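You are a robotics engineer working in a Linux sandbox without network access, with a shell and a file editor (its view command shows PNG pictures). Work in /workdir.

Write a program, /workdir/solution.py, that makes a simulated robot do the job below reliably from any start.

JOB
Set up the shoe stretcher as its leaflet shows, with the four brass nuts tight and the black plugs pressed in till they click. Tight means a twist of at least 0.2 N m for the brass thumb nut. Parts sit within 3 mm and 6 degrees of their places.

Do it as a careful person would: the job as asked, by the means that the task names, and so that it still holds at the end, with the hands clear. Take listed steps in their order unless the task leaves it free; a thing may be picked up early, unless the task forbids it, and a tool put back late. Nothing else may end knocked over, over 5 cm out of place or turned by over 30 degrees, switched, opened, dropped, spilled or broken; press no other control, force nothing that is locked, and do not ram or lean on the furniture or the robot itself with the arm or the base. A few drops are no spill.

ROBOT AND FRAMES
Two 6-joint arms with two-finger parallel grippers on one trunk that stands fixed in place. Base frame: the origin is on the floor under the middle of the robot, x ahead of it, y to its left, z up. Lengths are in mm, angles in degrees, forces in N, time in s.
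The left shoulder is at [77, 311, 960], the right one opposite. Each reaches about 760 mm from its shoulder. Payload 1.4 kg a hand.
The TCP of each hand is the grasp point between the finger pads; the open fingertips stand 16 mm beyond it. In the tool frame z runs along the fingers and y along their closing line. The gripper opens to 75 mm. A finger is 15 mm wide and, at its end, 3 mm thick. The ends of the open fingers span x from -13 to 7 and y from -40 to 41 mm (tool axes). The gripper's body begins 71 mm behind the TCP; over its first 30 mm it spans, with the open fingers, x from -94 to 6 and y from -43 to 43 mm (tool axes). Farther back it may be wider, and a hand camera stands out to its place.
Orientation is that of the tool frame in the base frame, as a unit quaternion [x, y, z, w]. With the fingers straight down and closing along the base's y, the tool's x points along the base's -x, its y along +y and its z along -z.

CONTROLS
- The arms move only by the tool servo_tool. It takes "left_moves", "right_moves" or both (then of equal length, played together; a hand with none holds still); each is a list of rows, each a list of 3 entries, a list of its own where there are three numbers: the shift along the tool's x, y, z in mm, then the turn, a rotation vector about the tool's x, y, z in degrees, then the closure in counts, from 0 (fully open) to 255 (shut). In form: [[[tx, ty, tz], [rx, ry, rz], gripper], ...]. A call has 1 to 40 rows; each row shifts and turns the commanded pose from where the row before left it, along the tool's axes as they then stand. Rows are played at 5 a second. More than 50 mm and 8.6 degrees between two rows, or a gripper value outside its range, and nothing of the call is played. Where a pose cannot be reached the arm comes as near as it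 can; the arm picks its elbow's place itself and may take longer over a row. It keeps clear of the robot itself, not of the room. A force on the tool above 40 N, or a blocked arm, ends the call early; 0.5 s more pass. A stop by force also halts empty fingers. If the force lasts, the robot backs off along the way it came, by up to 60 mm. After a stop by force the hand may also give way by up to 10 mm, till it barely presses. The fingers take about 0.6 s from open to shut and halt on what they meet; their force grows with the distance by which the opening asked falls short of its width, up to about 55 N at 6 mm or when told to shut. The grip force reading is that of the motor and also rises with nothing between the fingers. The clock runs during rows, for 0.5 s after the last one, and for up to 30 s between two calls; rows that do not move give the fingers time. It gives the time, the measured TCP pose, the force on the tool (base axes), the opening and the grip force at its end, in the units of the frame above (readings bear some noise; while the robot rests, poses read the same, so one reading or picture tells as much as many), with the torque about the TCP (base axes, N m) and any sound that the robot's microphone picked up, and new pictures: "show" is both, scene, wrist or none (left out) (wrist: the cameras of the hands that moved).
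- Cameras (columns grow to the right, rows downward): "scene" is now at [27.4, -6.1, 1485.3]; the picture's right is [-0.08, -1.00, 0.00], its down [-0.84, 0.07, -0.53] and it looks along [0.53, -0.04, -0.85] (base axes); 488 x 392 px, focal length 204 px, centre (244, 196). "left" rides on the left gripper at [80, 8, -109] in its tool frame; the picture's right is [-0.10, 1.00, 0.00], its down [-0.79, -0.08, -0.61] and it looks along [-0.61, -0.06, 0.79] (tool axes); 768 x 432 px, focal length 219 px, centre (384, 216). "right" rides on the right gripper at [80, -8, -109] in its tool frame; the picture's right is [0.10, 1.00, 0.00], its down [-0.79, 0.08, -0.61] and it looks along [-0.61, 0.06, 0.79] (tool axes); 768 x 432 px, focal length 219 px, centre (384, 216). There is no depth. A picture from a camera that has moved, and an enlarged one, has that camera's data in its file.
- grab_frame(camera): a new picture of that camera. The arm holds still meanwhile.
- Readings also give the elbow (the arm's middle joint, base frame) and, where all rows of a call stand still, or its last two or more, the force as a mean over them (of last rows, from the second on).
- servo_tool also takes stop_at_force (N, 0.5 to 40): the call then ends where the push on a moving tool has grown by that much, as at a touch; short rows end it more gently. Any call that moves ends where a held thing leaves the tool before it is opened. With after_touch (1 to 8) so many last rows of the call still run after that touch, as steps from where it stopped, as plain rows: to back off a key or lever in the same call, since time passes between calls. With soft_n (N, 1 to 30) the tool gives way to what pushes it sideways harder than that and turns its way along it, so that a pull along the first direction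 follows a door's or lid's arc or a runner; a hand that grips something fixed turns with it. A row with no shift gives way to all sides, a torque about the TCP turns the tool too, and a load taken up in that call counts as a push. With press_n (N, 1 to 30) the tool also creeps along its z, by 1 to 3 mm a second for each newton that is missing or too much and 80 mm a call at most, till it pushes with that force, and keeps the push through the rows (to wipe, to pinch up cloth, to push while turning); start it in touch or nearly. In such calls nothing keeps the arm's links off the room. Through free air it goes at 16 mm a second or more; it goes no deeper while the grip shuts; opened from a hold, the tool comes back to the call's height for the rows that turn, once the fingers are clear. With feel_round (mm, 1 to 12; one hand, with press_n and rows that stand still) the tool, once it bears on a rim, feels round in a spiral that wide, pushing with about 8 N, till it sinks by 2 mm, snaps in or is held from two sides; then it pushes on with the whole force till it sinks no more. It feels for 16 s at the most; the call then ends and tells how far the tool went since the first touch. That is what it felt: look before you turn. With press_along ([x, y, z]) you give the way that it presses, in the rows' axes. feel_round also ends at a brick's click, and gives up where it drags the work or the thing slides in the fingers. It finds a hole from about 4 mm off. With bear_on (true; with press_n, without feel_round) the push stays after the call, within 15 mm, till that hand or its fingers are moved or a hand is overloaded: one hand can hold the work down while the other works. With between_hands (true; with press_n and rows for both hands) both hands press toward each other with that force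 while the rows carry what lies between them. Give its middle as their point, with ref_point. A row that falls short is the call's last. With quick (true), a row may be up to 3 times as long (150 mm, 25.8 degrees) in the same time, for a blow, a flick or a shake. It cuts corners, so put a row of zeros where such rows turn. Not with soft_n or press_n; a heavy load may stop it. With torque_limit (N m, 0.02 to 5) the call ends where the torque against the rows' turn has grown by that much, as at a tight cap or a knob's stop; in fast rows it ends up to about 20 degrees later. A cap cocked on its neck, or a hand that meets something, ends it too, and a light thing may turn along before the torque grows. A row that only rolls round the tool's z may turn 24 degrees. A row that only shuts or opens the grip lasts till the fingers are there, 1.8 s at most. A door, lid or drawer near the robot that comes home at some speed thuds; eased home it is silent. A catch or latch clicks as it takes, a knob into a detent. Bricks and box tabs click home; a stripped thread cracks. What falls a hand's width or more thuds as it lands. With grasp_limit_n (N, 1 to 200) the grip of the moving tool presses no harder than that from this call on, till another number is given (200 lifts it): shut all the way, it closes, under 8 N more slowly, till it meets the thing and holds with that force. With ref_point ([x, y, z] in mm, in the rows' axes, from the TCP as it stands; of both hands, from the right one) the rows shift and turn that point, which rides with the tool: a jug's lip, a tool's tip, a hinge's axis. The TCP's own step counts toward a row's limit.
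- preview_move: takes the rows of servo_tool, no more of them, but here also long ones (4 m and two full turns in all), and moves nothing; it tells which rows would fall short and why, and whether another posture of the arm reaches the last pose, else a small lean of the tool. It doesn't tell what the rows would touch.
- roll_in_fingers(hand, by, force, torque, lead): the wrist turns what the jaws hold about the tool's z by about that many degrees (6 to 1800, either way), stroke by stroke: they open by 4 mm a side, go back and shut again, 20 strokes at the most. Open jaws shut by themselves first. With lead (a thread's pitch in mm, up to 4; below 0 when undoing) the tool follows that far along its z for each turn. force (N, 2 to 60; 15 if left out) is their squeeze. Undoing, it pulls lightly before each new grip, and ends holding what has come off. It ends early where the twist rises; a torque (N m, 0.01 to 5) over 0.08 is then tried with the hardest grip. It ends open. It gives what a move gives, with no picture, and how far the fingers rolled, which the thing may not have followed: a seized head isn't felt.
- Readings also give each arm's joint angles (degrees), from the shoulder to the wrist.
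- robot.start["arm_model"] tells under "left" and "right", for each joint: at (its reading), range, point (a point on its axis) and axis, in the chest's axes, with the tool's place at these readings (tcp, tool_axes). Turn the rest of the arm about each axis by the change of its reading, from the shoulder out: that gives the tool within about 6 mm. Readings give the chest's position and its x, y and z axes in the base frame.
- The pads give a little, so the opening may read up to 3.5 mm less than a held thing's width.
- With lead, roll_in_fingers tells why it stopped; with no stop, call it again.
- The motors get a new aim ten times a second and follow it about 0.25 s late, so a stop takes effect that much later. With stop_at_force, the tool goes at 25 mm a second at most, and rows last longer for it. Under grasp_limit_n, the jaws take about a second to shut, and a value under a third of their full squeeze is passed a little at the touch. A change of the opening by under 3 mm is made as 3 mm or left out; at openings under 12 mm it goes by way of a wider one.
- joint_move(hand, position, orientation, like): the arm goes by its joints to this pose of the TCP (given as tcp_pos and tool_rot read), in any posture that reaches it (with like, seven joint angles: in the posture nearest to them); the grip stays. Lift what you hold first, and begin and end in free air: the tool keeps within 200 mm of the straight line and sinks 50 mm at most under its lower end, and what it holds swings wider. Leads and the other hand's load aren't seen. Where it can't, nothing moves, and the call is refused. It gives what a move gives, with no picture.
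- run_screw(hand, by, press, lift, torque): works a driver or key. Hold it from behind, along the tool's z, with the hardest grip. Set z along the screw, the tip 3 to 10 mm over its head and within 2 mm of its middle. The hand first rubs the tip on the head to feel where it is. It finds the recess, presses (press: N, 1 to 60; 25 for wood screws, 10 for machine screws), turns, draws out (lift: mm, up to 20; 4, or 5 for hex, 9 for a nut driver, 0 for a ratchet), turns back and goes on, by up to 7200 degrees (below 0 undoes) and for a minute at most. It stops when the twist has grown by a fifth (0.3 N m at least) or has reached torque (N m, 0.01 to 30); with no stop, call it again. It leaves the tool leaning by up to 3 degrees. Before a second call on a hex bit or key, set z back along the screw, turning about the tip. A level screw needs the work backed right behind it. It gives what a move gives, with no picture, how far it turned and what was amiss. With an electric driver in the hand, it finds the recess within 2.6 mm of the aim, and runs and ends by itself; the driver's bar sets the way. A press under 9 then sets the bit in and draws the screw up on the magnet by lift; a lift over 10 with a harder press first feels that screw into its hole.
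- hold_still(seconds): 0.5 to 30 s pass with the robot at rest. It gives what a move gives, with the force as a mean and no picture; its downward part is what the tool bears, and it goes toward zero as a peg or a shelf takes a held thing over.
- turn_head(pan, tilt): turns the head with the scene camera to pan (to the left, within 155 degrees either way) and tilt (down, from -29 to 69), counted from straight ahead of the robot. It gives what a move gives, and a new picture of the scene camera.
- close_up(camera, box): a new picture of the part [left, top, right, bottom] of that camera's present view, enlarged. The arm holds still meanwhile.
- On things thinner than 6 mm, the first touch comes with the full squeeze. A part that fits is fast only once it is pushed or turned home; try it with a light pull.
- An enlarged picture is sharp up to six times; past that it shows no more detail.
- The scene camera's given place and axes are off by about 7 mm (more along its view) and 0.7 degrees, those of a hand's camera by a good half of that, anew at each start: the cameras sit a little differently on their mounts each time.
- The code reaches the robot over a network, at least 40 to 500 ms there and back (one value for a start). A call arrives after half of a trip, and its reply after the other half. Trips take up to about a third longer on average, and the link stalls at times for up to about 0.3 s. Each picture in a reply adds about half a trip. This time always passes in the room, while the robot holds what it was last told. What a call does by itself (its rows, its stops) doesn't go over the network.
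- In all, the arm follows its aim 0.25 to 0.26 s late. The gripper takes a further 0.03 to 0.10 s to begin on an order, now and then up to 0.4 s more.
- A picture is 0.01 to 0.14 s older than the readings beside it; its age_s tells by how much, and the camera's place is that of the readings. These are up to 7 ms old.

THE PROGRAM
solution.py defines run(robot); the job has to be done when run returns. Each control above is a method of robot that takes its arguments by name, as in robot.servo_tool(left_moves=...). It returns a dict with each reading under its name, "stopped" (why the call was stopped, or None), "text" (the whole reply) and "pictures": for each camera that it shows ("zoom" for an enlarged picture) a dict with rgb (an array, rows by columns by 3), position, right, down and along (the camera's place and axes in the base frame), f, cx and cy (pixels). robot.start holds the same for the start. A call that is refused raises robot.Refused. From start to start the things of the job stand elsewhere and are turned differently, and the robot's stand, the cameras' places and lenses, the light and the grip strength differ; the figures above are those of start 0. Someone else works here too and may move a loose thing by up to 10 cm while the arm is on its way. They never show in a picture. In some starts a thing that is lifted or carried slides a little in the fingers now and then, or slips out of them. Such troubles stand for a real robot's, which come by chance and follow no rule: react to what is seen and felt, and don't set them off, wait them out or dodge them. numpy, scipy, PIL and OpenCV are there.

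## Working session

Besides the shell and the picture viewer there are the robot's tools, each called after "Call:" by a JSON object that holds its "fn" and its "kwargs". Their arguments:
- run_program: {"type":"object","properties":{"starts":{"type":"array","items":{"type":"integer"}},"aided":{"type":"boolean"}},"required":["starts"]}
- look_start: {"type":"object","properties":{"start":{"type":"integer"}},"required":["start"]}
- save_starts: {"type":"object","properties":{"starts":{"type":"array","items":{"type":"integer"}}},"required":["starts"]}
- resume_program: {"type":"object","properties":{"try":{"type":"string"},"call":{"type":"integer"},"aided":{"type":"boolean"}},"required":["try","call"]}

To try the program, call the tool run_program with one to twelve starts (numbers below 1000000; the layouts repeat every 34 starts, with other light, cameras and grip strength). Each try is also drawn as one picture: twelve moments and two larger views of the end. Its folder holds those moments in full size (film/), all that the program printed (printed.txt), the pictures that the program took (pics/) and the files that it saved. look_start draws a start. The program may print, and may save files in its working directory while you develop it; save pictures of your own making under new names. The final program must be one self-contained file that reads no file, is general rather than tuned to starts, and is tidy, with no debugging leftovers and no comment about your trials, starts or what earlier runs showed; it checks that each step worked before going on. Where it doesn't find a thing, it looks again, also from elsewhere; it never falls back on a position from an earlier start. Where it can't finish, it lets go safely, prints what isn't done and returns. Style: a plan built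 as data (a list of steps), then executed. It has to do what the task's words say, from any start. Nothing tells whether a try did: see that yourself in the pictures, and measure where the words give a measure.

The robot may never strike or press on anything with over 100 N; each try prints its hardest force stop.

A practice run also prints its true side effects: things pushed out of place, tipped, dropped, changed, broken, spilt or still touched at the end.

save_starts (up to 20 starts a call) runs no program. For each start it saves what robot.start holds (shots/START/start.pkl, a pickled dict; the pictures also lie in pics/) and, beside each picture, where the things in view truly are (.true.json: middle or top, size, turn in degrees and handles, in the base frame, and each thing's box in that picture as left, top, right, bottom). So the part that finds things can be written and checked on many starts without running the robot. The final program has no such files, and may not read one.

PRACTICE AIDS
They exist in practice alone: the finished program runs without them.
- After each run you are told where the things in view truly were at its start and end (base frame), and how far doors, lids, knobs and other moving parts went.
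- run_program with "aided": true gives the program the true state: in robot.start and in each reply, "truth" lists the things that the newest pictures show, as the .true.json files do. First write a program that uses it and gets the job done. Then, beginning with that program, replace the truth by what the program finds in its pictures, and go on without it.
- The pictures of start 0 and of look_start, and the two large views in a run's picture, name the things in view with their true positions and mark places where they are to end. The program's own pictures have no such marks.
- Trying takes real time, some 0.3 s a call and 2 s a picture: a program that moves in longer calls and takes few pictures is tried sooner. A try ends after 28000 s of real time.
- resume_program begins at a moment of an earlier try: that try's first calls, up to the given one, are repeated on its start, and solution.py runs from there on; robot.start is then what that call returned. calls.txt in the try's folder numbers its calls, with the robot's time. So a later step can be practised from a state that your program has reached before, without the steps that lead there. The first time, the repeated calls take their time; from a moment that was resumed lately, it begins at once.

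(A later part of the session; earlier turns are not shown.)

```bash
cd /workdir; cat src/e_search.py src/f_room.py
```

```text
# ---------------------------------------------------------------- finding the parts

RESTING = {kind: shift(-shape.centre[0], -shape.centre[1]) for kind, shape in SHAPES.items()}
RESTING["plug"] = shift(z=9) @ turn("y", -90) @ shift(z=-4)
STOCK = {kind: 1 if "toe" in kind else 4 if kind in ("plug", "nut") else 2 for kind in SHAPES}
CELL, SURE = 2., 1.32
SEARCHED = (-260, -520), (310, 520)


def resting(kind, x, y, yaw):
    """The pose of a loose part with its middle at x, y; a plug lies with its stem along yaw."""
    return shift(x, y, TABLE) @ turn("z", yaw) @ RESTING[kind]


def spot(kind, pose):
    """The x, y and yaw of a loose part."""
    flat = pose @ inv(RESTING[kind])
    return flat[0, 3], flat[1, 3], heading(flat)


def rise(kind, pose):
    """How far over the table a loose part lies."""
    return (pose @ inv(RESTING[kind]))[2, 3] - TABLE


def tipped(angle):
    """The pose of a plug that leans on its dome, in the frame of one that lies flat at that place."""
    pose = turn("y", -90 - angle) @ shift(z=-4)
    return inv(RESTING["plug"]) @ shift(z=-at(pose, SHAPES["plug"].points)[:, 2].min()) @ pose


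DOWNS = ball(1, 0, 1200)
NEARBY = np.argsort(-DOWNS @ DOWNS.T)[:, :24]


def leaning(kind, downs):
    """The poses of a part with these directions of its own pointing down, over the origin and touching z = 0."""
    axes = unit(np.cross(downs, DOWN) + (1e-6, 0, 0)) * np.degrees(np.arccos(downs @ DOWN))[:, None]
    poses = twist(np.c_[0 * downs, axes]) @ shift(*-SHAPES[kind].centre)
    return shift(z=-at(poses, SHAPES[kind].points)[..., 2].min(-1)) @ poses


class Lies:
    """What becomes of a part that is let go with each of DOWNS, in its own frame, pointing down.

    Its middle sinks by drop, and it may end so many quarter turns from lying properly. Tips are its wrong ways of lying."""

    def __init__(self, kind):
        shape = SHAPES[kind]
        grid = box(*np.linspace(shape.points.min(0), shape.points.max(0), 24).T)
        inside = np.any([(np.c_[grid, np.ones(len(grid))] @ solid.planes.T).max(1) < 0 for solid in shape.solids], 0)
        height = (DOWNS @ (shape.points - grid[inside].mean(0)).T).max(1)
        ends = NEARBY[np.arange(len(DOWNS)), height[NEARBY].argmin(1)]
        for _ in range(6):
            ends = ends[ends]
        upright = np.abs(DOWNS @ DOWN) if kind in ("heel riser", "wedge") else DOWNS @ DOWN
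        turns = np.round(np.arccos(upright) / (np.pi / 2)) * (kind != "plug")
        self.drop, self.turns = height - height[ends], np.maximum(turns[ends], turns[ends][NEARBY].mean(1))
        downs = []
        for end in sorted(set(ends[turns[ends] > 0]), key=lambda end: -(ends == end).sum()):
            down = DOWNS[end] if kind != "nut" else np.array([np.hypot(*DOWNS[end, :2]), 0, DOWNS[end, 2]])
            if all(down @ other < .96 for other in downs):
                downs.append(down)
        self.tips = list(inv(RESTING[kind]) @ leaning(kind, np.array(downs))) if downs else []


LIES = {kind: Lies(kind) for kind in SHAPES}


def disc(radius):
    n = 2 * int(round(radius / CELL)) + 1
    return cv2.getStructuringElement(cv2.MORPH_ELLIPSE, (n, n))


def polygon(shape, corners):
    mask = np.zeros(shape, np.uint8)
    hull = cv2.convexHull(np.round(16 * corners[:, 1::-1]).astype(np.int32))
    return cv2.fillConvexPoly(mask, hull, 1, shift=4)


class Plan:
    """A view redrawn on a level plane of the world; rows run along x and columns along y."""

    def __init__(self, view, camera, low, high, z, cover=()):
        self.low, self.z, self.eye = np.array(low, float), z, camera[:3, 3]
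        x, y = np.meshgrid(*(np.arange(a, b, CELL) for a, b in zip(low, high)), indexing="ij")
        self.points = np.stack([x, y, z + 0 * x], -1)
        seen = at(inv(camera), self.points.reshape(-1, 3)).reshape(self.points.shape)
        self.rgb, self.valid = view.sample(view.pixels(seen)), view.shows(seen, 1)
        for shape, pose in cover:
            for solid in shape.solids:
                self.valid[self.valid] = ~solid.hides(inv(pose)[:3, 3], at(inv(pose), seen[self.valid]), 1.)
        self.colourless = ramp(tones(self.rgb)[1], .11, .05)

    def cells(self, points):
        """Where world points appear in the plan."""
        ray = points - self.eye
        return (self.eye[:2] + ray[..., :2] * (self.z - self.eye[2]) / np.minimum(ray[..., 2:], -1) - self.low) / CELL

    def contrast(self, brightness):
        """How much lighter each cell is than its wider surroundings, as a logarithm."""
        light = np.where(self.valid, np.log(brightness + 8), 0).astype(np.float32)
        ground = cv2.morphologyEx(cv2.medianBlur(light, 3), cv2.MORPH_CLOSE, np.ones((31, 31), np.uint8))
        return light - cv2.blur(cv2.morphologyEx(ground, cv2.MORPH_OPEN, np.ones((21, 21), np.uint8)), (9, 9))

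    def likeness(self, stuff):
        if stuff == "black":
            on_colour = 1 - cv2.blur(self.colourless, (21, 21))
            return ramp(self.contrast(self.rgb.max(-1)) - .45 * on_colour, -.5, -1.) * self.colourless
        if stuff == "grey":
            return ramp(np.abs(self.contrast(self.rgb.min(-1))), .06, .2) * self.colourless
        return likeness(stuff, self.rgb)

    def pits(self):
        light = np.log(self.rgb.sum(-1) + 24)
        return ramp(cv2.morphologyEx(light, cv2.MORPH_BLACKHAT, disc(8)), .25, .8) * self.valid


def spins_freely(kind, tip):
    return kind == "nut" and abs(tip[2, 2]) > .9


def suggest(view, camera, kind, tip, low, high, cover):
    """Rough flat poses with their middles between low and high where the view looks like this part, tipped so."""
    shape = SHAPES[kind]
    stuff, reach = shape.solids[0].stuff, shape.radius + 30
    top = TABLE + (9 if kind == "plug" else at(RESTING[kind] @ tip, shape.points)[:, 2].max())
    plan = Plan(view, camera, np.subtract(low, reach), np.add(high, reach), top, cover)
    like, pits = plan.likeness(stuff) * plan.valid, plan.pits().astype(np.float32)
    like = np.where(plan.valid, like, .3).astype(np.float32)
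    if stuff == "grey" and tip[2, 2] > .9:
        seeds = cv2.dilate(np.uint8((pits > .5) & (cv2.blur(plan.colourless, (11, 11)) > .8)),
                           disc(5.5 + np.abs(shape.holes[:, 0] - shape.centre[0]).max()))
    else:
        seeds = cv2.morphologyEx(np.uint8(like > .5), cv2.MORPH_OPEN, disc(4))
        if stuff == "black":
            seeds &= 1 - cv2.dilate(cv2.erode(seeds, disc(22)), disc(26))
        seeds = cv2.dilate(seeds, disc(6))
    half, found = int(reach / CELL), []
    seeds[:half], seeds[-half:], seeds[:, :half], seeds[:, -half:] = 0, 0, 0, 0
    for rows, columns in ndimage.find_objects(ndimage.label(seeds)[0]):
        around = slice(rows.start - half, rows.stop + half), slice(columns.start - half, columns.stop + half)
        middle = plan.points[rows, columns].mean((0, 1))
        yaws = np.arange(0, 360, 360 if spins_freely(kind, tip) else 5 if "toe" in kind else 10)
        scores = []
        for yaw in yaws:
            pose = resting(kind, *middle[:2], yaw) @ tip
            rims = shape.rims(at(inv(pose), plan.eye))
            origin, size = plan.cells(middle) - half, (2 * half + 1,) * 2
            pieces = [polygon(size, plan.cells(at(pose, solid.points)) - origin) for solid in shape.solids]
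            body = np.max(pieces, 0)
            holes = sum((polygon(size, plan.cells(at(pose, rim[0] - rim[2])) - origin) for rim in rims), 0 * body)
            ring = cv2.dilate(body, disc(6)) - cv2.dilate(body, disc(2))
            weights = (body > holes) / body.sum() - .7 * ring / ring.sum()
            score = cv2.matchTemplate(like[around], weights.astype(np.float32), cv2.TM_CCORR)
            if rims:
                weights = holes / holes.sum() - 3 * (body > cv2.dilate(holes, disc(2))) / body.sum()
                score += (.9 if stuff == "grey" else .3) * cv2.matchTemplate(pits[around], weights.astype(np.float32), cv2.TM_CCORR)
            scores.append(score * seeds[rows, columns])
        scores = np.array(scores)
        peaks = scores == ndimage.maximum_filter(scores, (7, 9, 9), mode=("wrap", "nearest", "nearest"))
        peaks = np.argwhere(peaks & (scores > max(.5, scores.max() - .3)))
        for k, i, j in sorted(peaks, key=lambda peak: -scores[tuple(peak)])[:8]:
            found.append((scores[k, i, j], resting(kind, *plan.points[rows, columns][i, j, :2], yaws[k])))
    return found


def settle(view, camera, kind, flat, cover, widths=(5, 3, 1.5, 1), tip=np.eye(4)):
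    """Fits a part that rests on the table, or raised on other things; gives its flat pose in the world and the fit."""
    raised = rise(kind, flat) > 1
    if kind == "plug":
        up, slant = 1.5 if raised else .5, .4
    else:
        up, slant = (4, 10) if raised else (1, 3) if lean(tip) > 1 else (.5, .4)
    doubt = carried(spread(5, 5, up, slant, slant, .01 if spins_freely(kind, tip) else 10), RESTING[kind] @ tip)
    fit = track(view, SHAPES[kind], inv(camera) @ flat @ tip, doubt, cover, widths)
    flat = camera @ fit.pose @ inv(tip)
    return flat if raised else resting(kind, *spot(kind, flat)), fit


class Part:
    """A part of the kit. Tip is how it leans from lying flat; a plug is ambiguous until its two ends are told apart."""

    def __init__(self, kind, pose, tip=np.eye(4), merit=1.):
        self.kind, self.pose, self.tip, self.merit = kind, pose, tip, merit
        self.fitted, self.ambiguous = False, kind == "plug"

    @property
    def shape(self):
        return SHAPES[self.kind]

    def middle(self):
        return at(self.pose, self.shape.centre)

    def tumbled(self):
        return self.kind != "plug" and lean(self.tip) > 1

    def echoes(self, other, eye):
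        """Whether the two could be one and the same thing to a camera at eye."""
        aside = np.linalg.norm(np.cross(unit(self.middle() - eye), other.middle() - eye))
        return self.shape.solids[0].stuff == other.shape.solids[0].stuff and aside < min(.6 * self.shape.radius, 15)

    def overlaps(self, other):
        return any((solid.planes @ np.append(at(inv(a.pose), b.middle()), 1)).max() < 5
                   for a, b in ((self, other), (other, self)) for solid in a.shape.solids)


def ways_to_lie(kinds, upset=()):
    """Each kind flat on the table, and those that may have fallen in any way and on other things too: kind, tip and rises."""
    return [*((kind, np.eye(4), (0, 9, 17, 29, 43) if kind in upset else (0,)) for kind in kinds),
            *((kind, tip, (0, 17)) for kind in kinds if kind in upset for tip in LIES[kind].tips)]


def find_parts(view, camera, ways, low, high, cover=(), known=(), supported=None):
    """The parts that the view shows lying in these ways, besides the known ones; the surest first."""
    def new(part, others):
        return not any(part.overlaps(other) or part.echoes(other, camera[:3, 3]) for other in others)

    found, kept = [], []
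    for kind, tip, rises in ways:
        for (score, flat), height in product(suggest(view, camera, kind, tip, low, high, cover), rises):
            ray = camera[:3, 3] - at(flat @ tip, SHAPES[kind].centre)
            flat = shift(*ray * height / ray[2]) @ flat
            if new(Part(kind, flat @ tip), known):
                widths = (9, 6, 4, 3, 1.5, 1) if height or lean(tip) > 1 else (5, 3, 1.5, 1)
                flat, fit = settle(view, camera, kind, flat, cover, widths, tip)
                unusual = .12 * (height > 0) + .1 * (lean(tip) > 1)
                found.append(Part(kind, flat @ tip, tip, fit.share + .5 * fit.holes + .5 * min(score, 1) - unusual))
    for part in sorted(filter(supported, found), key=lambda part: -part.merit):
        if new(part, [*known, *kept]):
            kept.append(part)
    return kept


def find_plate(view, height=757.):
    """The pose of the base plate in the head's camera, or None."""
    plan = Plan(view, view.given, (150, -500), (850, 500), height)
    red = cv2.morphologyEx(np.uint8(plan.valid * plan.likeness("red") > .5), cv2.MORPH_OPEN, disc(10))
    labels, count = ndimage.label(red)
    if not count:
        return None
    cells = plan.points[labels == np.bincount(labels.ravel())[1:].argmax() + 1][:, :2]
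    (x, y), _, angle = cv2.minAreaRect(cells.astype(np.float32))
    guess = inv(view.given) @ shift(x, y, height) @ turn("z", (angle + 45) % 90 - 45)
    fit = track(view, PLATE, guess, spread(15, 15, 15, .7, .7, 3), (), (14, 9, 6, 3, 1.5, 1))
    return fit.pose if fit.share > .5 else None


# ---------------------------------------------------------------- the room

AREA = (-400, -620), (460, 640)
# The slab that the robot's trunk stands on, in the robot's base frame.
SLAB_FRONT, SLAB_TOP = 162., 858.
SLAB = Shape([Solid(box((-200, SLAB_FRONT + 2), (-430, 430), (797, SLAB_TOP + 2)), step=100)])


def find_slab(view, camera, robot):
    """Corrects the robot's pose in the world by the slab's front edge, where that stands out against the table."""
    xs, ys = np.arange(-24, 24.5, .5), np.arange(-420, 421, 20.)
    points = at(inv(camera) @ robot, box(SLAB_FRONT + xs, ys, (SLAB_TOP,))).reshape(len(xs), len(ys), 3)
    light = np.log(view.sample(view.pixels(points)).sum(-1) + 20)
    steps = light[2:] - light[:-2]
    clear = steps.max(0) > .35
    if clear.mean() < .5:
        return robot @ shift(6)
    slope, offset = stats.theilslopes(xs[1:-1][steps.argmax(0)][clear], ys[clear], method="joint")[:2]
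    return robot @ shift(offset) @ turn("z", -np.degrees(slope))


def table_plan(view, camera):
    return Plan(view, camera, *AREA, TABLE, [(SLAB, inv(view.given) @ shift(24))])


def survey_table(plan, known):
    """Where the table is, and how tall the unknown things on it can be at most."""
    smooth = cv2.GaussianBlur(np.log(plan.rgb + 8), (0, 0), .6)
    rough = cv2.morphologyEx(smooth, cv2.MORPH_GRADIENT, disc(2)).max(-1)
    plain = plan.valid & (rough < .035 + 2 * np.percentile(rough[plan.valid], 25)) & (plan.colourless > .5)
    own = np.max([polygon(plain.shape, plan.cells(at(pose, solid.points)))
                  for shape, pose in known for solid in shape.solids], 0)
    own = cv2.dilate(own, disc(10)) > 0
    labels = ndimage.label(cv2.morphologyEx(np.uint8(plain | own), cv2.MORPH_OPEN, disc(12)) > own)[0]
    touches = np.bincount(labels[cv2.dilate(np.uint8(own), disc(4)) > 0], minlength=labels.max() + 1)
    touches[0] = 0
    table = polygon(plain.shape, np.argwhere((touches > .12 * touches.sum())[labels]))
    bare = ndimage.binary_dilation((touches > 10)[labels], iterations=15, mask=plain | own)
    strange = 1 - cv2.dilate(np.uint8(bare | own), disc(2))
    standing = cv2.morphologyEx(strange * plan.valid, cv2.MORPH_OPEN, disc(4)) & cv2.erode(table, disc(10))
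    heights, eye = np.full(plain.shape, TABLE, np.float32), ((plan.eye[:2] - plan.low) / CELL)[::-1]
    for z in np.arange(TABLE + 6, 250, 6):
        heights[standing > 0] = z
        k = (plan.eye[2] - TABLE) / (plan.eye[2] - z)
        standing &= cv2.warpAffine(strange, np.c_[k * np.eye(2), (1 - k) * eye], plain.shape[::-1],
                                   flags=cv2.INTER_NEAREST | cv2.WARP_INVERSE_MAP, borderValue=1)
    return table > 0, heights


class Relief:
    """The heights of everything on the table, widened by each of several margins."""

    MARGINS = np.array([0, 1, 2, 3, 4, 6, 8, 11, 15])

    def __init__(self, clutter, things):
        self.heights = cv2.resize(np.int16(10 * clutter), None, fx=CELL, fy=CELL, interpolation=cv2.INTER_NEAREST)
        for shape, pose in things:
            for solid in shape.solids:
                points = at(pose, solid.points)
                cells = points[:, :2] - AREA[0]
                low = np.clip(cells.min(0) - 1, 0, self.heights.shape).astype(int)
                patch = self.heights[low[0]:int(max(cells[:, 0].max(), 0)) + 2, low[1]:int(max(cells[:, 1].max(), 0)) + 2]
                if patch.size:
                    np.maximum(patch, int(10 * points[:, 2].max()), out=patch, where=polygon(patch.shape, cells - low) > 0)
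        layer, layers = self.heights, []
        for margin in range(self.MARGINS[-1] + 1):
            layers += [layer] * (margin in self.MARGINS)
            layer = cv2.dilate(layer, cv2.getStructuringElement((cv2.MORPH_CROSS, cv2.MORPH_RECT)[margin % 2], (3, 3)))
        self.layers = np.stack(layers, -1).reshape(-1, len(layers))

    def cells(self, points):
        i, j = np.moveaxis(np.clip(points[..., :2] - AREA[0] + .5, 0, np.subtract(self.heights.shape, 1)).astype(int), -1, 0)
        return i * self.heights.shape[1] + j

    def room(self, points, need, slack):
        """How many margins each set of points keeps, passing above things by need plus slack times the margin."""
        cells, spare = self.cells(points), 10 * (points[..., 2] - need)
        slack = 10 * np.broadcast_to(slack, spare.shape)
        close = np.nonzero(self.layers[cells, -1] + slack * self.MARGINS[-1] > spare)
        kept = np.full(spare.shape, len(self.MARGINS))
        kept[close] = (self.layers[cells[close]] + slack[close][:, None] * self.MARGINS <= spare[close][:, None]).sum(1)
        return kept.min(-1)


FINGER = np.vstack([np.vstack([piece, Solid(piece, step=step).samples]) for piece, step in zip(finger(1, 0), (5, 12, 16))])
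FINGER = FINGER[np.unique(np.round(FINGER / 2.5), axis=0, return_index=True)[1]]
FINGER = FINGER[FINGER[:, 2] > -57]


def finger_points(gaps):
    return np.concatenate([(FINGER + np.multiply.outer(gaps, (0, .5, 0))[..., None, :]) * (1, side, 1) for side in (1, -1)], -2)


def hand_points(arm):
    """Points on the palm, the camera and the wrist, in the tool's frame."""
    camera = arm.calibration.mount @ shift(z=-11)
    return np.vstack([box(np.linspace(-94, 6.5, 8), np.linspace(-42, 42, 7), (-56,)),
                      box((-94, 6.5), np.linspace(-42, 42, 7), (-86,)),
                      at(camera, box(*[(-13, 0, 13)] * 3)), np.linspace((10, 0, -114), camera[:3, 3] - (15, 0, 0), 6),
                      lathe([(30, -110), (30, -140)], -44, n=8), ball(42, (-44, 0, -166))])


def body_points(arm, frames):
    """Points on the hand without its fingers, and on the forearm."""
    return np.concatenate([at(frames[6], hand_points(arm)), at(frames[3], box((-90, -55), (-32, 0, 32), (35, 75, 115))),
                           at(frames[2], lathe([(42, z) for z in (130, 190, 245, 275)], -ELBOW_OFFSET, n=8))], -2)


def own_room(arm, q, gap):
    """How many margins the hand keeps from the slab and the shoulder by the readings alone, which the robot goes by."""
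    frames = links(arm.sign, q)
    x, _, z = np.moveaxis(np.concatenate([body_points(arm, frames), at(frames[6], finger_points(gap))], -2), -1, 0)
    hand = at(inv(frames[0]) @ frames[6], hand_points(arm))
    shoulder = np.maximum(np.hypot(hand[..., 0], hand[..., 1]) - 62, hand[..., 2] - 70).min(-1)
    return np.searchsorted(Relief.MARGINS, np.minimum(np.maximum(x - SLAB_FRONT, z - SLAB_TOP).min(-1), shoulder) - 1)


def zone(place, radius):
    """A round patch of the table, as high as the tallest part, to be kept clear of."""
    return Shape([Solid(lathe([(radius, TABLE), (radius, TABLE + 36)]), step=100)]), shift(*place[:2])


class Room:
    """What is known of the table and the things on it; robot is the pose of the robot's base frame, plan the newest overview.

    Bare is where the table has ever been seen free of unknown things; upset are the kinds of part that may have fallen."""

    def __init__(self, robot, arms, plan):
        self.robot, self.arms, self.plan = robot, arms, plan
        self.table = self.clutter = None
        self.bare = np.zeros(plan.valid.shape, bool)
        self.parts, self.lost, self.denied, self.upset = [], [], [], set()

    def loose(self, kind):
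        return [part for part in self.parts if part.kind == kind and not part.fitted]

    def fitted(self, kind, seat):
        return min((part for part in self.parts if part.kind == kind and part.fitted),
                   key=lambda part: np.linalg.norm(part.pose[:3, 3] - seat[:3, 3]))

    def lose(self, part):
        """Forgets where a part is, and keeps the hands over the place where it may be."""
        self.parts.remove(part)
        self.denied.append(part.middle())
        self.lost.append(part.middle())
        self.upset.add(part.kind)

    def things(self, *without):
        return [(PLATE, np.eye(4)), (FITTINGS, np.eye(4))] + [(part.shape, part.pose) for part in self.parts if part not in without]

    def survey(self):
        self.table, self.clutter = survey_table(self.plan, self.things())
        self.bare |= self.table & (self.clutter <= TABLE)

    def cells(self, points):
        return tuple(np.moveaxis(np.clip((points[..., :2] - AREA[0]) / CELL, 0, np.subtract(self.bare.shape, 1)).astype(int), -1, 0))

    def newcomers(self):
        """The places of unknown things that stand where the table was bare, the largest first."""
        labels, count = ndimage.label(ndimage.binary_opening(self.bare & (self.clutter > TABLE), disc(6)))
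        spots = sorted((np.argwhere(labels == label + 1) for label in range(count)), key=len, reverse=True)
        return [AREA[0] + CELL * cells.mean(0) for cells in spots[:3]]

    def relief(self, *without, more=()):
        return Relief(self.clutter, [*self.things(*without), *more, *(zone(place, 150) for place in self.lost), (SLAB, self.robot)])

    def support(self, *without):
        """A test of whether a newly found part lies clear of the known ones and has something to rest on."""
        def test(part):
            points = at(part.pose, np.vstack([SURFACES[part.kind], part.shape.centre]))
            over = points[:, 2] - relief.heights.ravel()[relief.cells(points)] / 10
            return (over[-1] > 0 and over.min() < 5 and (self.bare[self.cells(part.middle())] or not part.tumbled())
                    and not any(part.overlaps(other) for other in self.parts if other not in without))

        relief = Relief(np.full(self.plan.valid.shape, TABLE), self.things(*without))
        return test

    def inside(self, points):
        """How far points lie inside the table's edge."""
        depth = ndimage.distance_transform_edt(self.table) - ndimage.distance_transform_edt(~self.table)
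        return CELL * depth[self.cells(points)]

    def free_spots(self, relief, radius, count=30):
        """Places on the table with this much space round them, the most spacious first."""
        free = self.table & (relief.heights[::int(CELL), ::int(CELL)] <= 10 * TABLE)
        space, spots = CELL * ndimage.distance_transform_edt(free), []
        x, y = np.meshgrid(*(np.arange(a, b, CELL) for a, b in zip(*AREA)), indexing="ij")
        shoulders = [arm.shoulder() for arm in self.arms]
        space *= np.min([np.hypot(x - sx, y - sy) for sx, sy, _ in shoulders], 0) < 560
        while len(spots) < count and space.max() > radius:
            k = np.unravel_index(space.argmax(), space.shape)
            spots.append((x[k], y[k]))
            space[np.hypot(x - x[k], y - y[k]) < 45] = 0
        return spots

    def stops(self, relief, kind):
        """Poses in which a part could be laid down."""
        spots = self.free_spots(relief, 14 + min(SHAPES[kind].radius, 34), 8 if kind == "nut" else 30)
        stops = np.array([resting(kind, x, y, yaw) for x, y in spots
                          for yaw in range(0, 360, 360 if kind == "nut" else 20)]).reshape(-1, 4, 4)
        return stops[relief.room(at(stops, SURFACES[kind]), -.5, 0) >= 7]
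```

```bash
cd /workdir; cat src/g_plans.py
```

```text
# ---------------------------------------------------------------- planning grasps and ways

ROOM_COST = np.array([np.inf, 14, 6, 3, 1.6, 1, .5, .25, .1, 0])
OPENINGS = ((15, .2), (11, .5), (8, 1), (5.5, 2.5))
REGRASP, QUARTER_TURN, HOVER = 2.5, 8., 40.
BITE = (-2, 0, 9)
TILTS = np.arange(-30, 56, 5)
# Where along a part its sides are gripped, and how far above its underside the fingertips end.
GRIPS = {"heel riser": ((14, 4, 28), (2.5,)), "heel block": ((14, 4, 28), (12, 19)), "instep block": ((10, 2), (3,)),
         "wedge": ((-8, 8), (9, 15)), "inner toe": ((62, 50, 74), (8, 13)), "outer toe": ((45, 56, 34), (8, 13))}


def square_holds(kind):
    """Firm holds on a resting part: x, y, the fingers' heading, their tilts, the tips' height, and a cost."""
    if kind == "nut":
        return [(x, 0, 0, TILTS, low, .4 * (x != 0) + .6 * (low > 4)) for x in (0, -4, 3) for low in (3.5, 6.5)]
    if kind == "plug":
        return [(-6, 0, 180, (-35, -33), 2.2, 0), (-1, 0, 0, (48, 52, 55), 2.2, .5)]
    xs, lows = GRIPS[kind.replace("left ", "").replace("right ", "")]
    solid = SHAPES[kind].solids[0]
    rim, found = solid.samples[(solid.samples[:, 2] < .1) & (np.abs(solid.along[:, 0]) > .7)], []
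    for rank, x in enumerate(xs):
        near = rim[np.abs(rim[:, 0] - x) < 7]
        slope, y = np.mean([np.polyfit(side[:, 0] - x, side[:, 1], 1) for side in (near[near[:, 1] > 0], near[near[:, 1] < 0])], 0)
        found += [(x, y, np.degrees(slope) + back, TILTS, low, .3 * rank + .4 * (low > lows[0]))
                  for back in (0, 180) for low in lows]
    if kind == "wedge":
        found += [(9.5, 0, yaw, TILTS, low, .4 * (low > lows[0]) - .5) for yaw in (90, 270) for low in lows]
    middle = SHAPES[kind].centre
    return [(x - middle[0], y - middle[1], *rest) for x, y, *rest in found]


def rough_holds(kind):
    """Holds that only serve to move a part to a better place: as above, and a sideways lean."""
    lowest = {"plug": 2.5, "nut": 3.5}.get(kind) or square_holds(kind)[0][4]
    ends = (0, -5) if kind == "plug" else (0, -5, 5) if kind == "nut" else (0, -7, 7, -14, 14)
    variants = [*product(ends, (0,), (0, 3.5)), *product((0,), (12, -12) if kind == "plug" else (12, -12, 24, -24), (0,))]
    yaws = {"nut": [0], "plug": range(0, 360, 15), "wedge": range(0, 360, 15), "instep block": range(0, 360, 15)}.get(
        kind, [back + skew for back in (0, 180) for skew in (-24, -12, 0, 12, 24)])
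    for yaw, (ahead, aside, higher) in product(yaws, variants):
        skew = min(abs(wrap(2 * yaw)) / 2, 12 + abs(wrap(4 * yaw)) / 4)
        cost = .3 + min(skew / 6, 3) + abs(aside) / 4 + abs(ahead) / 5 + higher / 3.5
        yield (*(ahead * turn("z", yaw)[:2, 0]), yaw, (-28, -15, -5, 10, 25, 40, 50, 55), lowest + higher, cost, aside)


def turning_holds(points):
    """Holds on a part that lies the wrong way up, across wherever it is narrowest."""
    yaws, top = np.arange(0, 360, 5), points[:, 2].max()
    lengths, widths = np.ptp(at(turn("z", -yaws), points), axis=1).T[:2]
    narrow = (widths < ndimage.minimum_filter(widths, 5, mode="wrap") + .02) & (widths < 66)
    for yaw, length in zip(yaws[narrow], lengths[narrow]):
        for ahead, low in product((0, -.2, .2), {2.5, max(top / 2 - 5, 2.5), max(top - 14, 2.5)}):
            yield (*(ahead * min(length, 70) * turn("z", yaw)[:2, 0]), yaw, (-35, -25, -10, 10, 25, 40, 52), low, 3 * abs(ahead), 0)


class Grasps:
    """The poses of the tool in a part's frame that grip it as it lies; a firm one is square enough to fit the part with."""

    def __init__(self, kind, tip=np.eye(4)):
        lying, rows = RESTING[kind] @ tip, []
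        points = at(lying, SURFACES[kind])
        if lean(tip) > 1:
            holds = [(*hold, False) for hold in turning_holds(points)]
        else:
            holds = [(*hold, 0, True) for hold in square_holds(kind)] + [(*hold, False) for hold in rough_holds(kind)]
        for x, y, yaw, tilts, low, cost, aside, firm in holds:
            place = shift(x, y) @ turn("z", yaw)
            local = at(inv(place), points)
            across = local[np.abs(local[:, 0]) < 35, 1]
            width = np.ptp(across) + 10 * np.radians(abs(aside)) * (kind != "plug")
            for hand in turn("x", aside) @ hand_pose(0, np.array(tilts)):
                lowest = at(hand, box((-5, 6.5), (-width / 2 - 8, width / 2 + 8), (16,)))[:, 2].min()
                bite = at(hand, BITE)
                pose = place @ shift(-bite[0], (across.min() + across.max()) / 2 - bite[1], low - lowest) @ hand
                grasp = inv(lying) @ pose
                slips = lean(tip) > 1 and all(SHAPES[kind].solids[0].chord(pad, grasp[:3, 1]) < width - 5
                                              for pad in at(grasp, [(3, 0, 12), (-4, 0, 12)]))
                if at(pose, (0, 0, 16))[2] < points[:, 2].max() - 5:
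                    rows.append((grasp, width, cost + 15 * slips, firm))
        self.pose, self.width, self.cost, self.firm = (np.array(column) for column in zip(*rows))


SURFACES = {kind: np.vstack([np.vstack([solid.points, solid.samples[::3], solid.centre]) for solid in shape.solids])
            for kind, shape in SHAPES.items()}
GRASPS = {kind: Grasps(kind) for kind in NEEDED}


def catches(kind, seat):
    """The heights above its seat at which a part can catch on a pin or on the edge of a hole."""
    if kind == "plug":
        return [9.1]
    if "toe" in kind:
        return [PIN_TOP, PIN_TOP - 6]
    return [top - seat[2, 3] for top in (POST_TOP, 46, DOWEL_TOP)[:1 if kind == "nut" else 3]]


def spins(kind, seated):
    """The turns about its own axis that leave a part as it is, as far as a grasp goes."""
    return turn("z", np.arange(0, 360, 15. if seated else 10.) if kind == "nut" or kind == "plug" and seated else np.zeros(1))


def assess(arm, relief, tools, width, rise=HOVER):
    """What it costs to come straight down to each tool pose, and how wide the fingers should be there."""
    cost, gap = np.full(tools.shape[:-2], np.inf), np.zeros(tools.shape[:-2])
    q = arm.calibration.joints(tools)
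    ok = within(q) & (tools[..., 2, 2] < -.2)
    above = q.copy()
    above[ok] = arm.calibration.joints(shift(z=rise) @ tools[ok])
    ok &= within(above)
    width = np.broadcast_to(width, ok.shape)
    for k in np.array_split(np.argwhere(ok), ok.sum() // 1000 + 1):
        k = tuple(k.T)
        frames = arm.calibration.frames(q[k])
        body = ROOM_COST[relief.room(body_points(arm, frames), 3, 1)]
        reach = np.linalg.norm(finger_points(0.)[:, ::2], axis=1)
        gaps = np.minimum([width[k] + more for more, _ in OPENINGS], 75)
        fingers = [ROOM_COST[relief.room(at(frames[6], finger_points(wide)), 1 + reach / 50, ramp(reach, 40, 200))]
                   + extra + 3 * ramp(wide - width[k], more, 0) + np.where(wide < width[k] + 2, np.inf, 0)
                   for wide, (more, extra) in zip(gaps, OPENINGS)]
        limits = np.minimum(np.minimum(q[k], above[k]) - LOWEST, HIGHEST - np.maximum(q[k], above[k]))
        cramped = 2 * ramp(limits[:, 2:], 14, 3).max(1) + 3 * ramp(np.minimum(q[k], above[k])[:, 2], 50, 32)
        steep = (np.degrees(np.arccos(np.clip(-frames[6][:, 2, 2], -1, 1))) / 55) ** 2 + .3 * frames[6][:, 2, 0].clip(0)
        gap[k] = np.take_along_axis(gaps, np.argmin(fingers, 0)[None], 0)[0]
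        own = ROOM_COST[own_room(arm, q[k] + lag(arm.sign, q[k], np.tanh(2 * (q[k] - above[k]))), gap[k])]
        cost[k] = np.maximum(body + np.min(fingers, 0), own) + cramped + steep
    for failed in arm.shunned:
        like = (tools[..., :3, :3] * failed[:3, :3]).sum((-1, -2)) > 1 + 2 * np.cos(np.radians(20))
        cost += 3 * (like & (np.linalg.norm((tools - failed)[..., :3, 3], axis=-1) < 25))
    return cost, gap


def best_spin(arm, relief, kind, poses, grasps, widths, seated=False):
    """For each pose of a part and each grasp: the cost, the tool's pose and the opening."""
    tools = poses[:, None, None] @ spins(kind, seated)[:, None] @ grasps
    if seated:
        cost, gap = assess(arm, relief, shift(z=4 * (kind == "plug")) @ tools, widths, max(HOVER, catches(kind, poses[0])[0] + 25))
    else:
        cost, gap = assess(arm, relief, tools, widths)
    i, j = np.indices((len(poses), len(grasps)))
    k = cost.argmin(1)
    return cost[i, k, j], tools[i, k, j], gap[i, k, j]


def grip_costs(room, relief, part):
    """What it costs to take a part where it lies, by arm and grasp."""
    grasps = GRASPS[part.kind]
    return np.array([best_spin(arm, relief, part.kind, part.pose[None], inv(part.tip) @ grasps.pose, grasps.width)[0][0]
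                     for arm in room.arms]) + grasps.cost


class Route:
    """The cheapest way of a part to its goal: which hand takes it how, and where it may be set down on the way.

    The goal is a seat, or several places on the table. Reluctance is an added cost for each arm."""

    def __init__(self, room, relief, part, goal, reluctance=(0, 0)):
        kind, grasps = part.kind, GRASPS[part.kind]
        holds = inv(part.tip) @ grasps.pose

        def costs(poses, wanted, holds=grasps.pose, seated=False):
            """By arm, pose and grasp."""
            table = np.full((len(room.arms), len(poses), len(grasps.cost)), np.inf)
            for arm, row, k in zip(room.arms, table, np.broadcast_to(wanted, table.shape[::2])):
                if k.any():
                    row[:, k] = best_spin(arm, relief, kind, poses, holds[k], grasps.width[k], seated)[0]
            return table

        def cheapest(table, count):
            return np.isfinite(table) & (table <= np.sort(table, None)[count])

        def laying():
            return (costs(shift(z=3) @ self.stops, cheapest(take, 30), holds) + self.rest[:, None]).min(1, initial=np.inf)

        take = grip_costs(room, relief, part) + np.array(reluctance)[:, None]
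        if goal.ndim == 3:
            self.stops, self.rest = goal, costs(goal, grasps.firm & (grasps.cost < .3)).min((0, 2))
            total = take + laying()
        else:
            self.stops, self.rest = np.zeros((0, 4, 4)), np.zeros(0)
            fit = costs(goal[None], grasps.firm, seated=True)[:, 0] + grasps.cost
            total = take + (fit if lean(part.tip) < 1 else np.inf)
        if goal.ndim == 2 and total.min() > 3 + REGRASP and np.isfinite(take).any():
            stops = room.stops(relief, kind)
            rest = (costs(stops, cheapest(fit, 7)) + fit[:, None]).min((0, 2)) + REGRASP
            best = np.argsort(rest)[:40]
            self.stops, self.rest = stops[best], rest[best]
            total = np.minimum(total, take + laying())
            for stride, enough in ((len(stops) // 45 * 2 + 1, 6 + 2 * REGRASP), (1, 25)):
                if total.min() > enough:
                    k = np.r_[best[:15], np.arange(len(stops))[::stride]]
                    self.stops, self.rest = stops[k], rest[k]
                    legs = costs(self.stops, grasps.cost < .4)
                    for _ in range(2):
                        onward = (legs + self.rest[:, None]).min(1, keepdims=True, initial=np.inf)
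                        self.rest = np.minimum(self.rest, (legs + onward).min((0, 2)) + REGRASP)
                    total = np.minimum(total, take + laying())
        a, g = np.unravel_index(total.argmin(), total.shape)
        self.cost, self.arm, self.grasp, self.width = total[a, g], room.arms[a], holds[g], grasps.width[g]
        self.firm = grasps.firm[g] and lean(part.tip) < 1
        _, self.tool, self.gap = (x[0, 0] for x in best_spin(self.arm, relief, kind, part.pose[None], holds[g, None], self.width))


def releases(arm, kind, grasp, width):
    """With each of DOWNS pointing down: what it costs to let go of a part, and how high over the table it then is."""
    hand = at(grasp, np.vstack([finger_points(width + OPENINGS[2][0]), hand_points(arm)]))
    height = np.maximum((hand @ DOWNS.T).max(0) + 6 - (SHAPES[kind].points @ DOWNS.T).max(0), 3)
    aside, ahead = (DOWNS @ grasp[:3, 1:3]).T
    cost = QUARTER_TURN * LIES[kind].turns + (height + LIES[kind].drop) / 6 + 2 * np.abs(aside)
    return np.where(ahead > .3, cost, np.inf), height


class Turn:
    """The cheapest way to take a part that lies the wrong way up, so that it can be let go nearer to its proper side."""

    firm, stops, rest = False, (), 0.

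    def __init__(self, room, relief, part, reluctance):
        grasps = Grasps(part.kind, part.tip)
        tools = part.pose @ grasps.pose
        costs, gaps = np.swapaxes([assess(arm, relief, tools, grasps.width) for arm in room.arms], 0, 1)
        costs += grasps.cost + np.array(reluctance)[:, None]
        for g in np.flatnonzero(np.isfinite(costs).any(0)):
            costs[:, g] += releases(room.arms[0], part.kind, grasps.pose[g], grasps.width[g])[0].min() - QUARTER_TURN
        a, g = np.unravel_index(costs.argmin(), costs.shape)
        self.cost, self.arm, self.tool, self.gap = costs[a, g], room.arms[a], tools[g], gaps[a, g]
        self.grasp, self.width = grasps.pose[g], grasps.width[g]


def tips_on(point, tilts):
    """Tool poses that set the lowest edge of the shut fingertips on a point."""
    hands = hand_pose(np.arange(0, 360, 15.)[:, None], np.array(tilts, float)).reshape(-1, 4, 4)
    tips = at(hands, [(2, 0, 16)])[:, 0]
    tips[:, 2] = at(hands, [(-2.8, 0, 16), (5, 0, 16)])[..., 2].min(1)
    return shift(*(point - tips).T) @ hands


class Drag:
    """The cheapest way to slide a part to where it can be gripped, with a finger laid over its edge."""

    COST, SHUT = 9., -3.
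    WAYS = (turn("z", np.arange(0, 360, 15.))[:, None, :3, 0] * np.array([25, 45, 70, 100, 140, 190])[:, None]).reshape(-1, 3)

    def __init__(self, room, relief, part, reluctance=(0, 0)):
        self.cost, self.arm, self.gap = np.inf, room.arms[0], 0.
        (tools, pulls, levers), ways, grasps = self.contacts(part), self.free_ways(room, relief, part), GRASPS[part.kind]
        k = grasps.cost < (4 if part.kind == "plug" else .5)
        ends = shift(*ways.T) @ part.pose @ inv(part.tip)
        onward = np.min([(best_spin(arm, relief, part.kind, ends, grasps.pose[k], grasps.width[k])[0] + grasps.cost[k]).min(1)
                         for arm in room.arms], 0) + np.linalg.norm(ways, axis=1) / 40 + self.COST
        for arm, added in zip(room.arms, reluctance):
            first = assess(arm, relief, tools, self.SHUT, 25)[0]
            for rest, way in sorted(zip(onward + added, ways), key=lambda pair: pair[0]):
                askew = 1 - pulls @ unit(way)
                askew = np.where(askew < .2, 10 * askew + np.abs(np.cross(levers, unit(way))[:, 2]) / 5, np.inf)
                easy = np.argsort(first + askew)[:12]
                if rest + (first + askew).min() < self.cost:
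                    path = shift(*np.linspace(0 * way, way, 9).T)[:, None] @ tools[easy]
                    cost = rest + askew[easy] + assess(arm, relief, path, self.SHUT, 25)[0].max(0)
                    if cost.min() < self.cost:
                        self.cost, self.arm, self.tool, self.way = cost.min(), arm, tools[easy[cost.argmin()]], way

    @staticmethod
    def contacts(part):
        """Tool poses that touch the part, the way in which each pulls it, and where it touches, from the part's middle."""
        points, tools, pulls, levers = at(part.pose, SURFACES[part.kind]), [], [], []
        for side in (1, -1):
            hands = hand_pose(np.arange(0, 360, 7.5)[:, None], np.arange(14, 68, 4.)).reshape(-1, 4, 4) @ turn("z", 90 * side)
            faces = at(hands, [(0, -.98 * side, .19)])[:, 0]
            depth = faces @ points.T
            touching = ramp(depth - depth.min(1, keepdims=True), 2.5, 0)
            touched = touching @ points / touching.sum(1, keepdims=True)
            touched += faces * (depth.min(1) - (touched * faces).sum(1))[:, None]
            tools.append(shift(*touched.T) @ hands @ shift(4, 5.3 * side, -4))
            pulls.append(unit(faces * (1, 1, 0)))
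            levers.append(touched - part.middle())
        return np.vstack(tools), np.vstack(pulls), np.vstack(levers)

    def free_ways(self, room, relief, part):
        points = at(part.pose, SURFACES[part.kind]) + np.linspace(0, 1, 12)[:, None, None, None] * self.WAYS[:, None]
        overlaps = (relief.heights.ravel()[relief.cells(points)] > 10 * TABLE + 20).sum(-1)
        safe = room.inside(part.middle() + self.WAYS) >= min(room.inside(part.middle()), 40)
        return self.WAYS[(overlaps <= overlaps[0]).all(0) & (overlaps[-1] == 0) & safe]


def best_move(room, relief, part, goal, reluctance=(0, 0)):
    route = Turn(room, relief, part, reluctance) if part.tumbled() else Route(room, relief, part, goal, reluctance)
    if route.cost < Drag.COST + 4 + 4 * (part.kind == "plug") or rise(part.kind, part.pose @ inv(part.tip)) > 1:
        return route
    return min(route, Drag(room, relief, part, reluctance), key=lambda move: move.cost)


def in_the_way(room, part, seat, cost):
    """The loose parts without which a part could be brought to its seat for clearly less than this cost."""
    def distance(other):
        return np.linalg.norm(other.middle() - part.middle()) - other.shape.radius

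    def cost_without(others):
        return best_move(room, room.relief(part, *others), part, seat).cost

    near = [other for kind in NEEDED for other in room.loose(kind) if other is not part and distance(other) < 200]
    least = cost_without(near)
    if not least < cost - 6:
        return []
    for other in sorted(near, key=distance, reverse=True):
        if len(near) > 1 and cost_without(set(near) - {other}) < least + 2.5:
            near.remove(other)
    return near


def hand_room(arm, relief, q, gap, held):
    """The margins that the hand, and the points that it holds, keep on their way at these joint angles."""
    frames = arm.calibration.frames(q)
    points = np.concatenate([body_points(arm, frames), at(frames[6], np.vstack([finger_points(gap), held]))], -2)
    return np.where(within(q, 1), np.minimum(relief.room(points, 3, 1), own_room(arm, q, gap)), -1)


def plan_way(arm, relief, end, gap, held):
    """Joint angles from where the arm stands to end: straight up, low over or round whatever is between, and straight down."""
    def climb(q):
        tool = arm.calibration.frames(q)[6]
        path = arm.calibration.joints(shift(z=np.arange(0, 170, 10.)) @ tool)
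        path += q - path[0] if within(path[0], -5) else 0
        path[0] = q
        room = np.minimum(hand_room(arm, relief, np.nan_to_num(path), gap, held), len(Relief.MARGINS))
        room[1:][np.cumsum(~within(path[1:], 1)) > 0] = -2
        return path[:room.argmax() + 1], max(room.max(), 0)

    def drawn_in(q, radius):
        tool = arm.calibration.frames(q)[6]
        inward = (arm.shoulder() - tool[:3, 3]) * (1, 1, 0)
        nearer = arm.calibration.joints(shift(*inward * max(1 - radius / np.linalg.norm(inward), 0)) @ tool)
        return nearer if within(nearer, 5) else q

    def cross(corners, spare):
        """The way through these corners, lifted by the shoulder where it has to be, and its greatest height."""
        lifts = np.arange(0, 60, 2.)[:, None] * (0, -1, 0, 0, 0, 0)
        path = np.vstack([corners[:1], *(arm.swing_path(a, b, 15) for a, b in zip(corners, corners[1:]))])
        way = np.arange(len(path))
        wanted = np.minimum(np.minimum(first + way // 2, last + way[::-1] // 2), len(Relief.MARGINS)) - spare
        clear = np.array([hand_room(arm, relief, q + lifts, gap, held) for q in path]) >= wanted[:, None]
        lift = np.where(clear.any(1), clear.argmax(1), np.inf)
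        lift = (lift[:, None] - np.maximum(np.abs(way[:, None] - way) - 1, 0)).max(0)
        if not (np.isfinite(lift).all() and clear[way, lift.astype(int)].all()):
            return None, np.inf
        path = path + lifts[lift.astype(int)]
        return path, arm.calibration.frames(path)[6][:, 2, 3].max()

    (up, first), (down, last) = climb(arm.q), climb(end)
    ends = np.array([up[-1], down[-1]])
    low = max(arm.calibration.frames(ends)[6][:, 2, 3].max() + 20, 125)
    detours = [[], *([drawn_in(q, radius) for q in ends] for radius in (500, 420, 340)), [np.r_[q[0], PARKED[1:4], q[4:]] for q in ends]]
    for spare in (0, 2, 4, 9):
        over, least = None, np.inf
        for detour in detours:
            path, height = cross(np.array([ends[0], *detour, ends[1]]), spare) if least > low else (None, np.inf)
            if height < least - 15:
                over, least = path, height
        if over is not None:
            return np.vstack([up[1:][::-2][::-1], arm.swing_path(up[-1], over[0]), over[1:][::-2][::-1],
                              arm.swing_path(over[-1], down[-1]), down[:-1][::2][::-1]])
    raise Trouble("no way for the hand was found")
```

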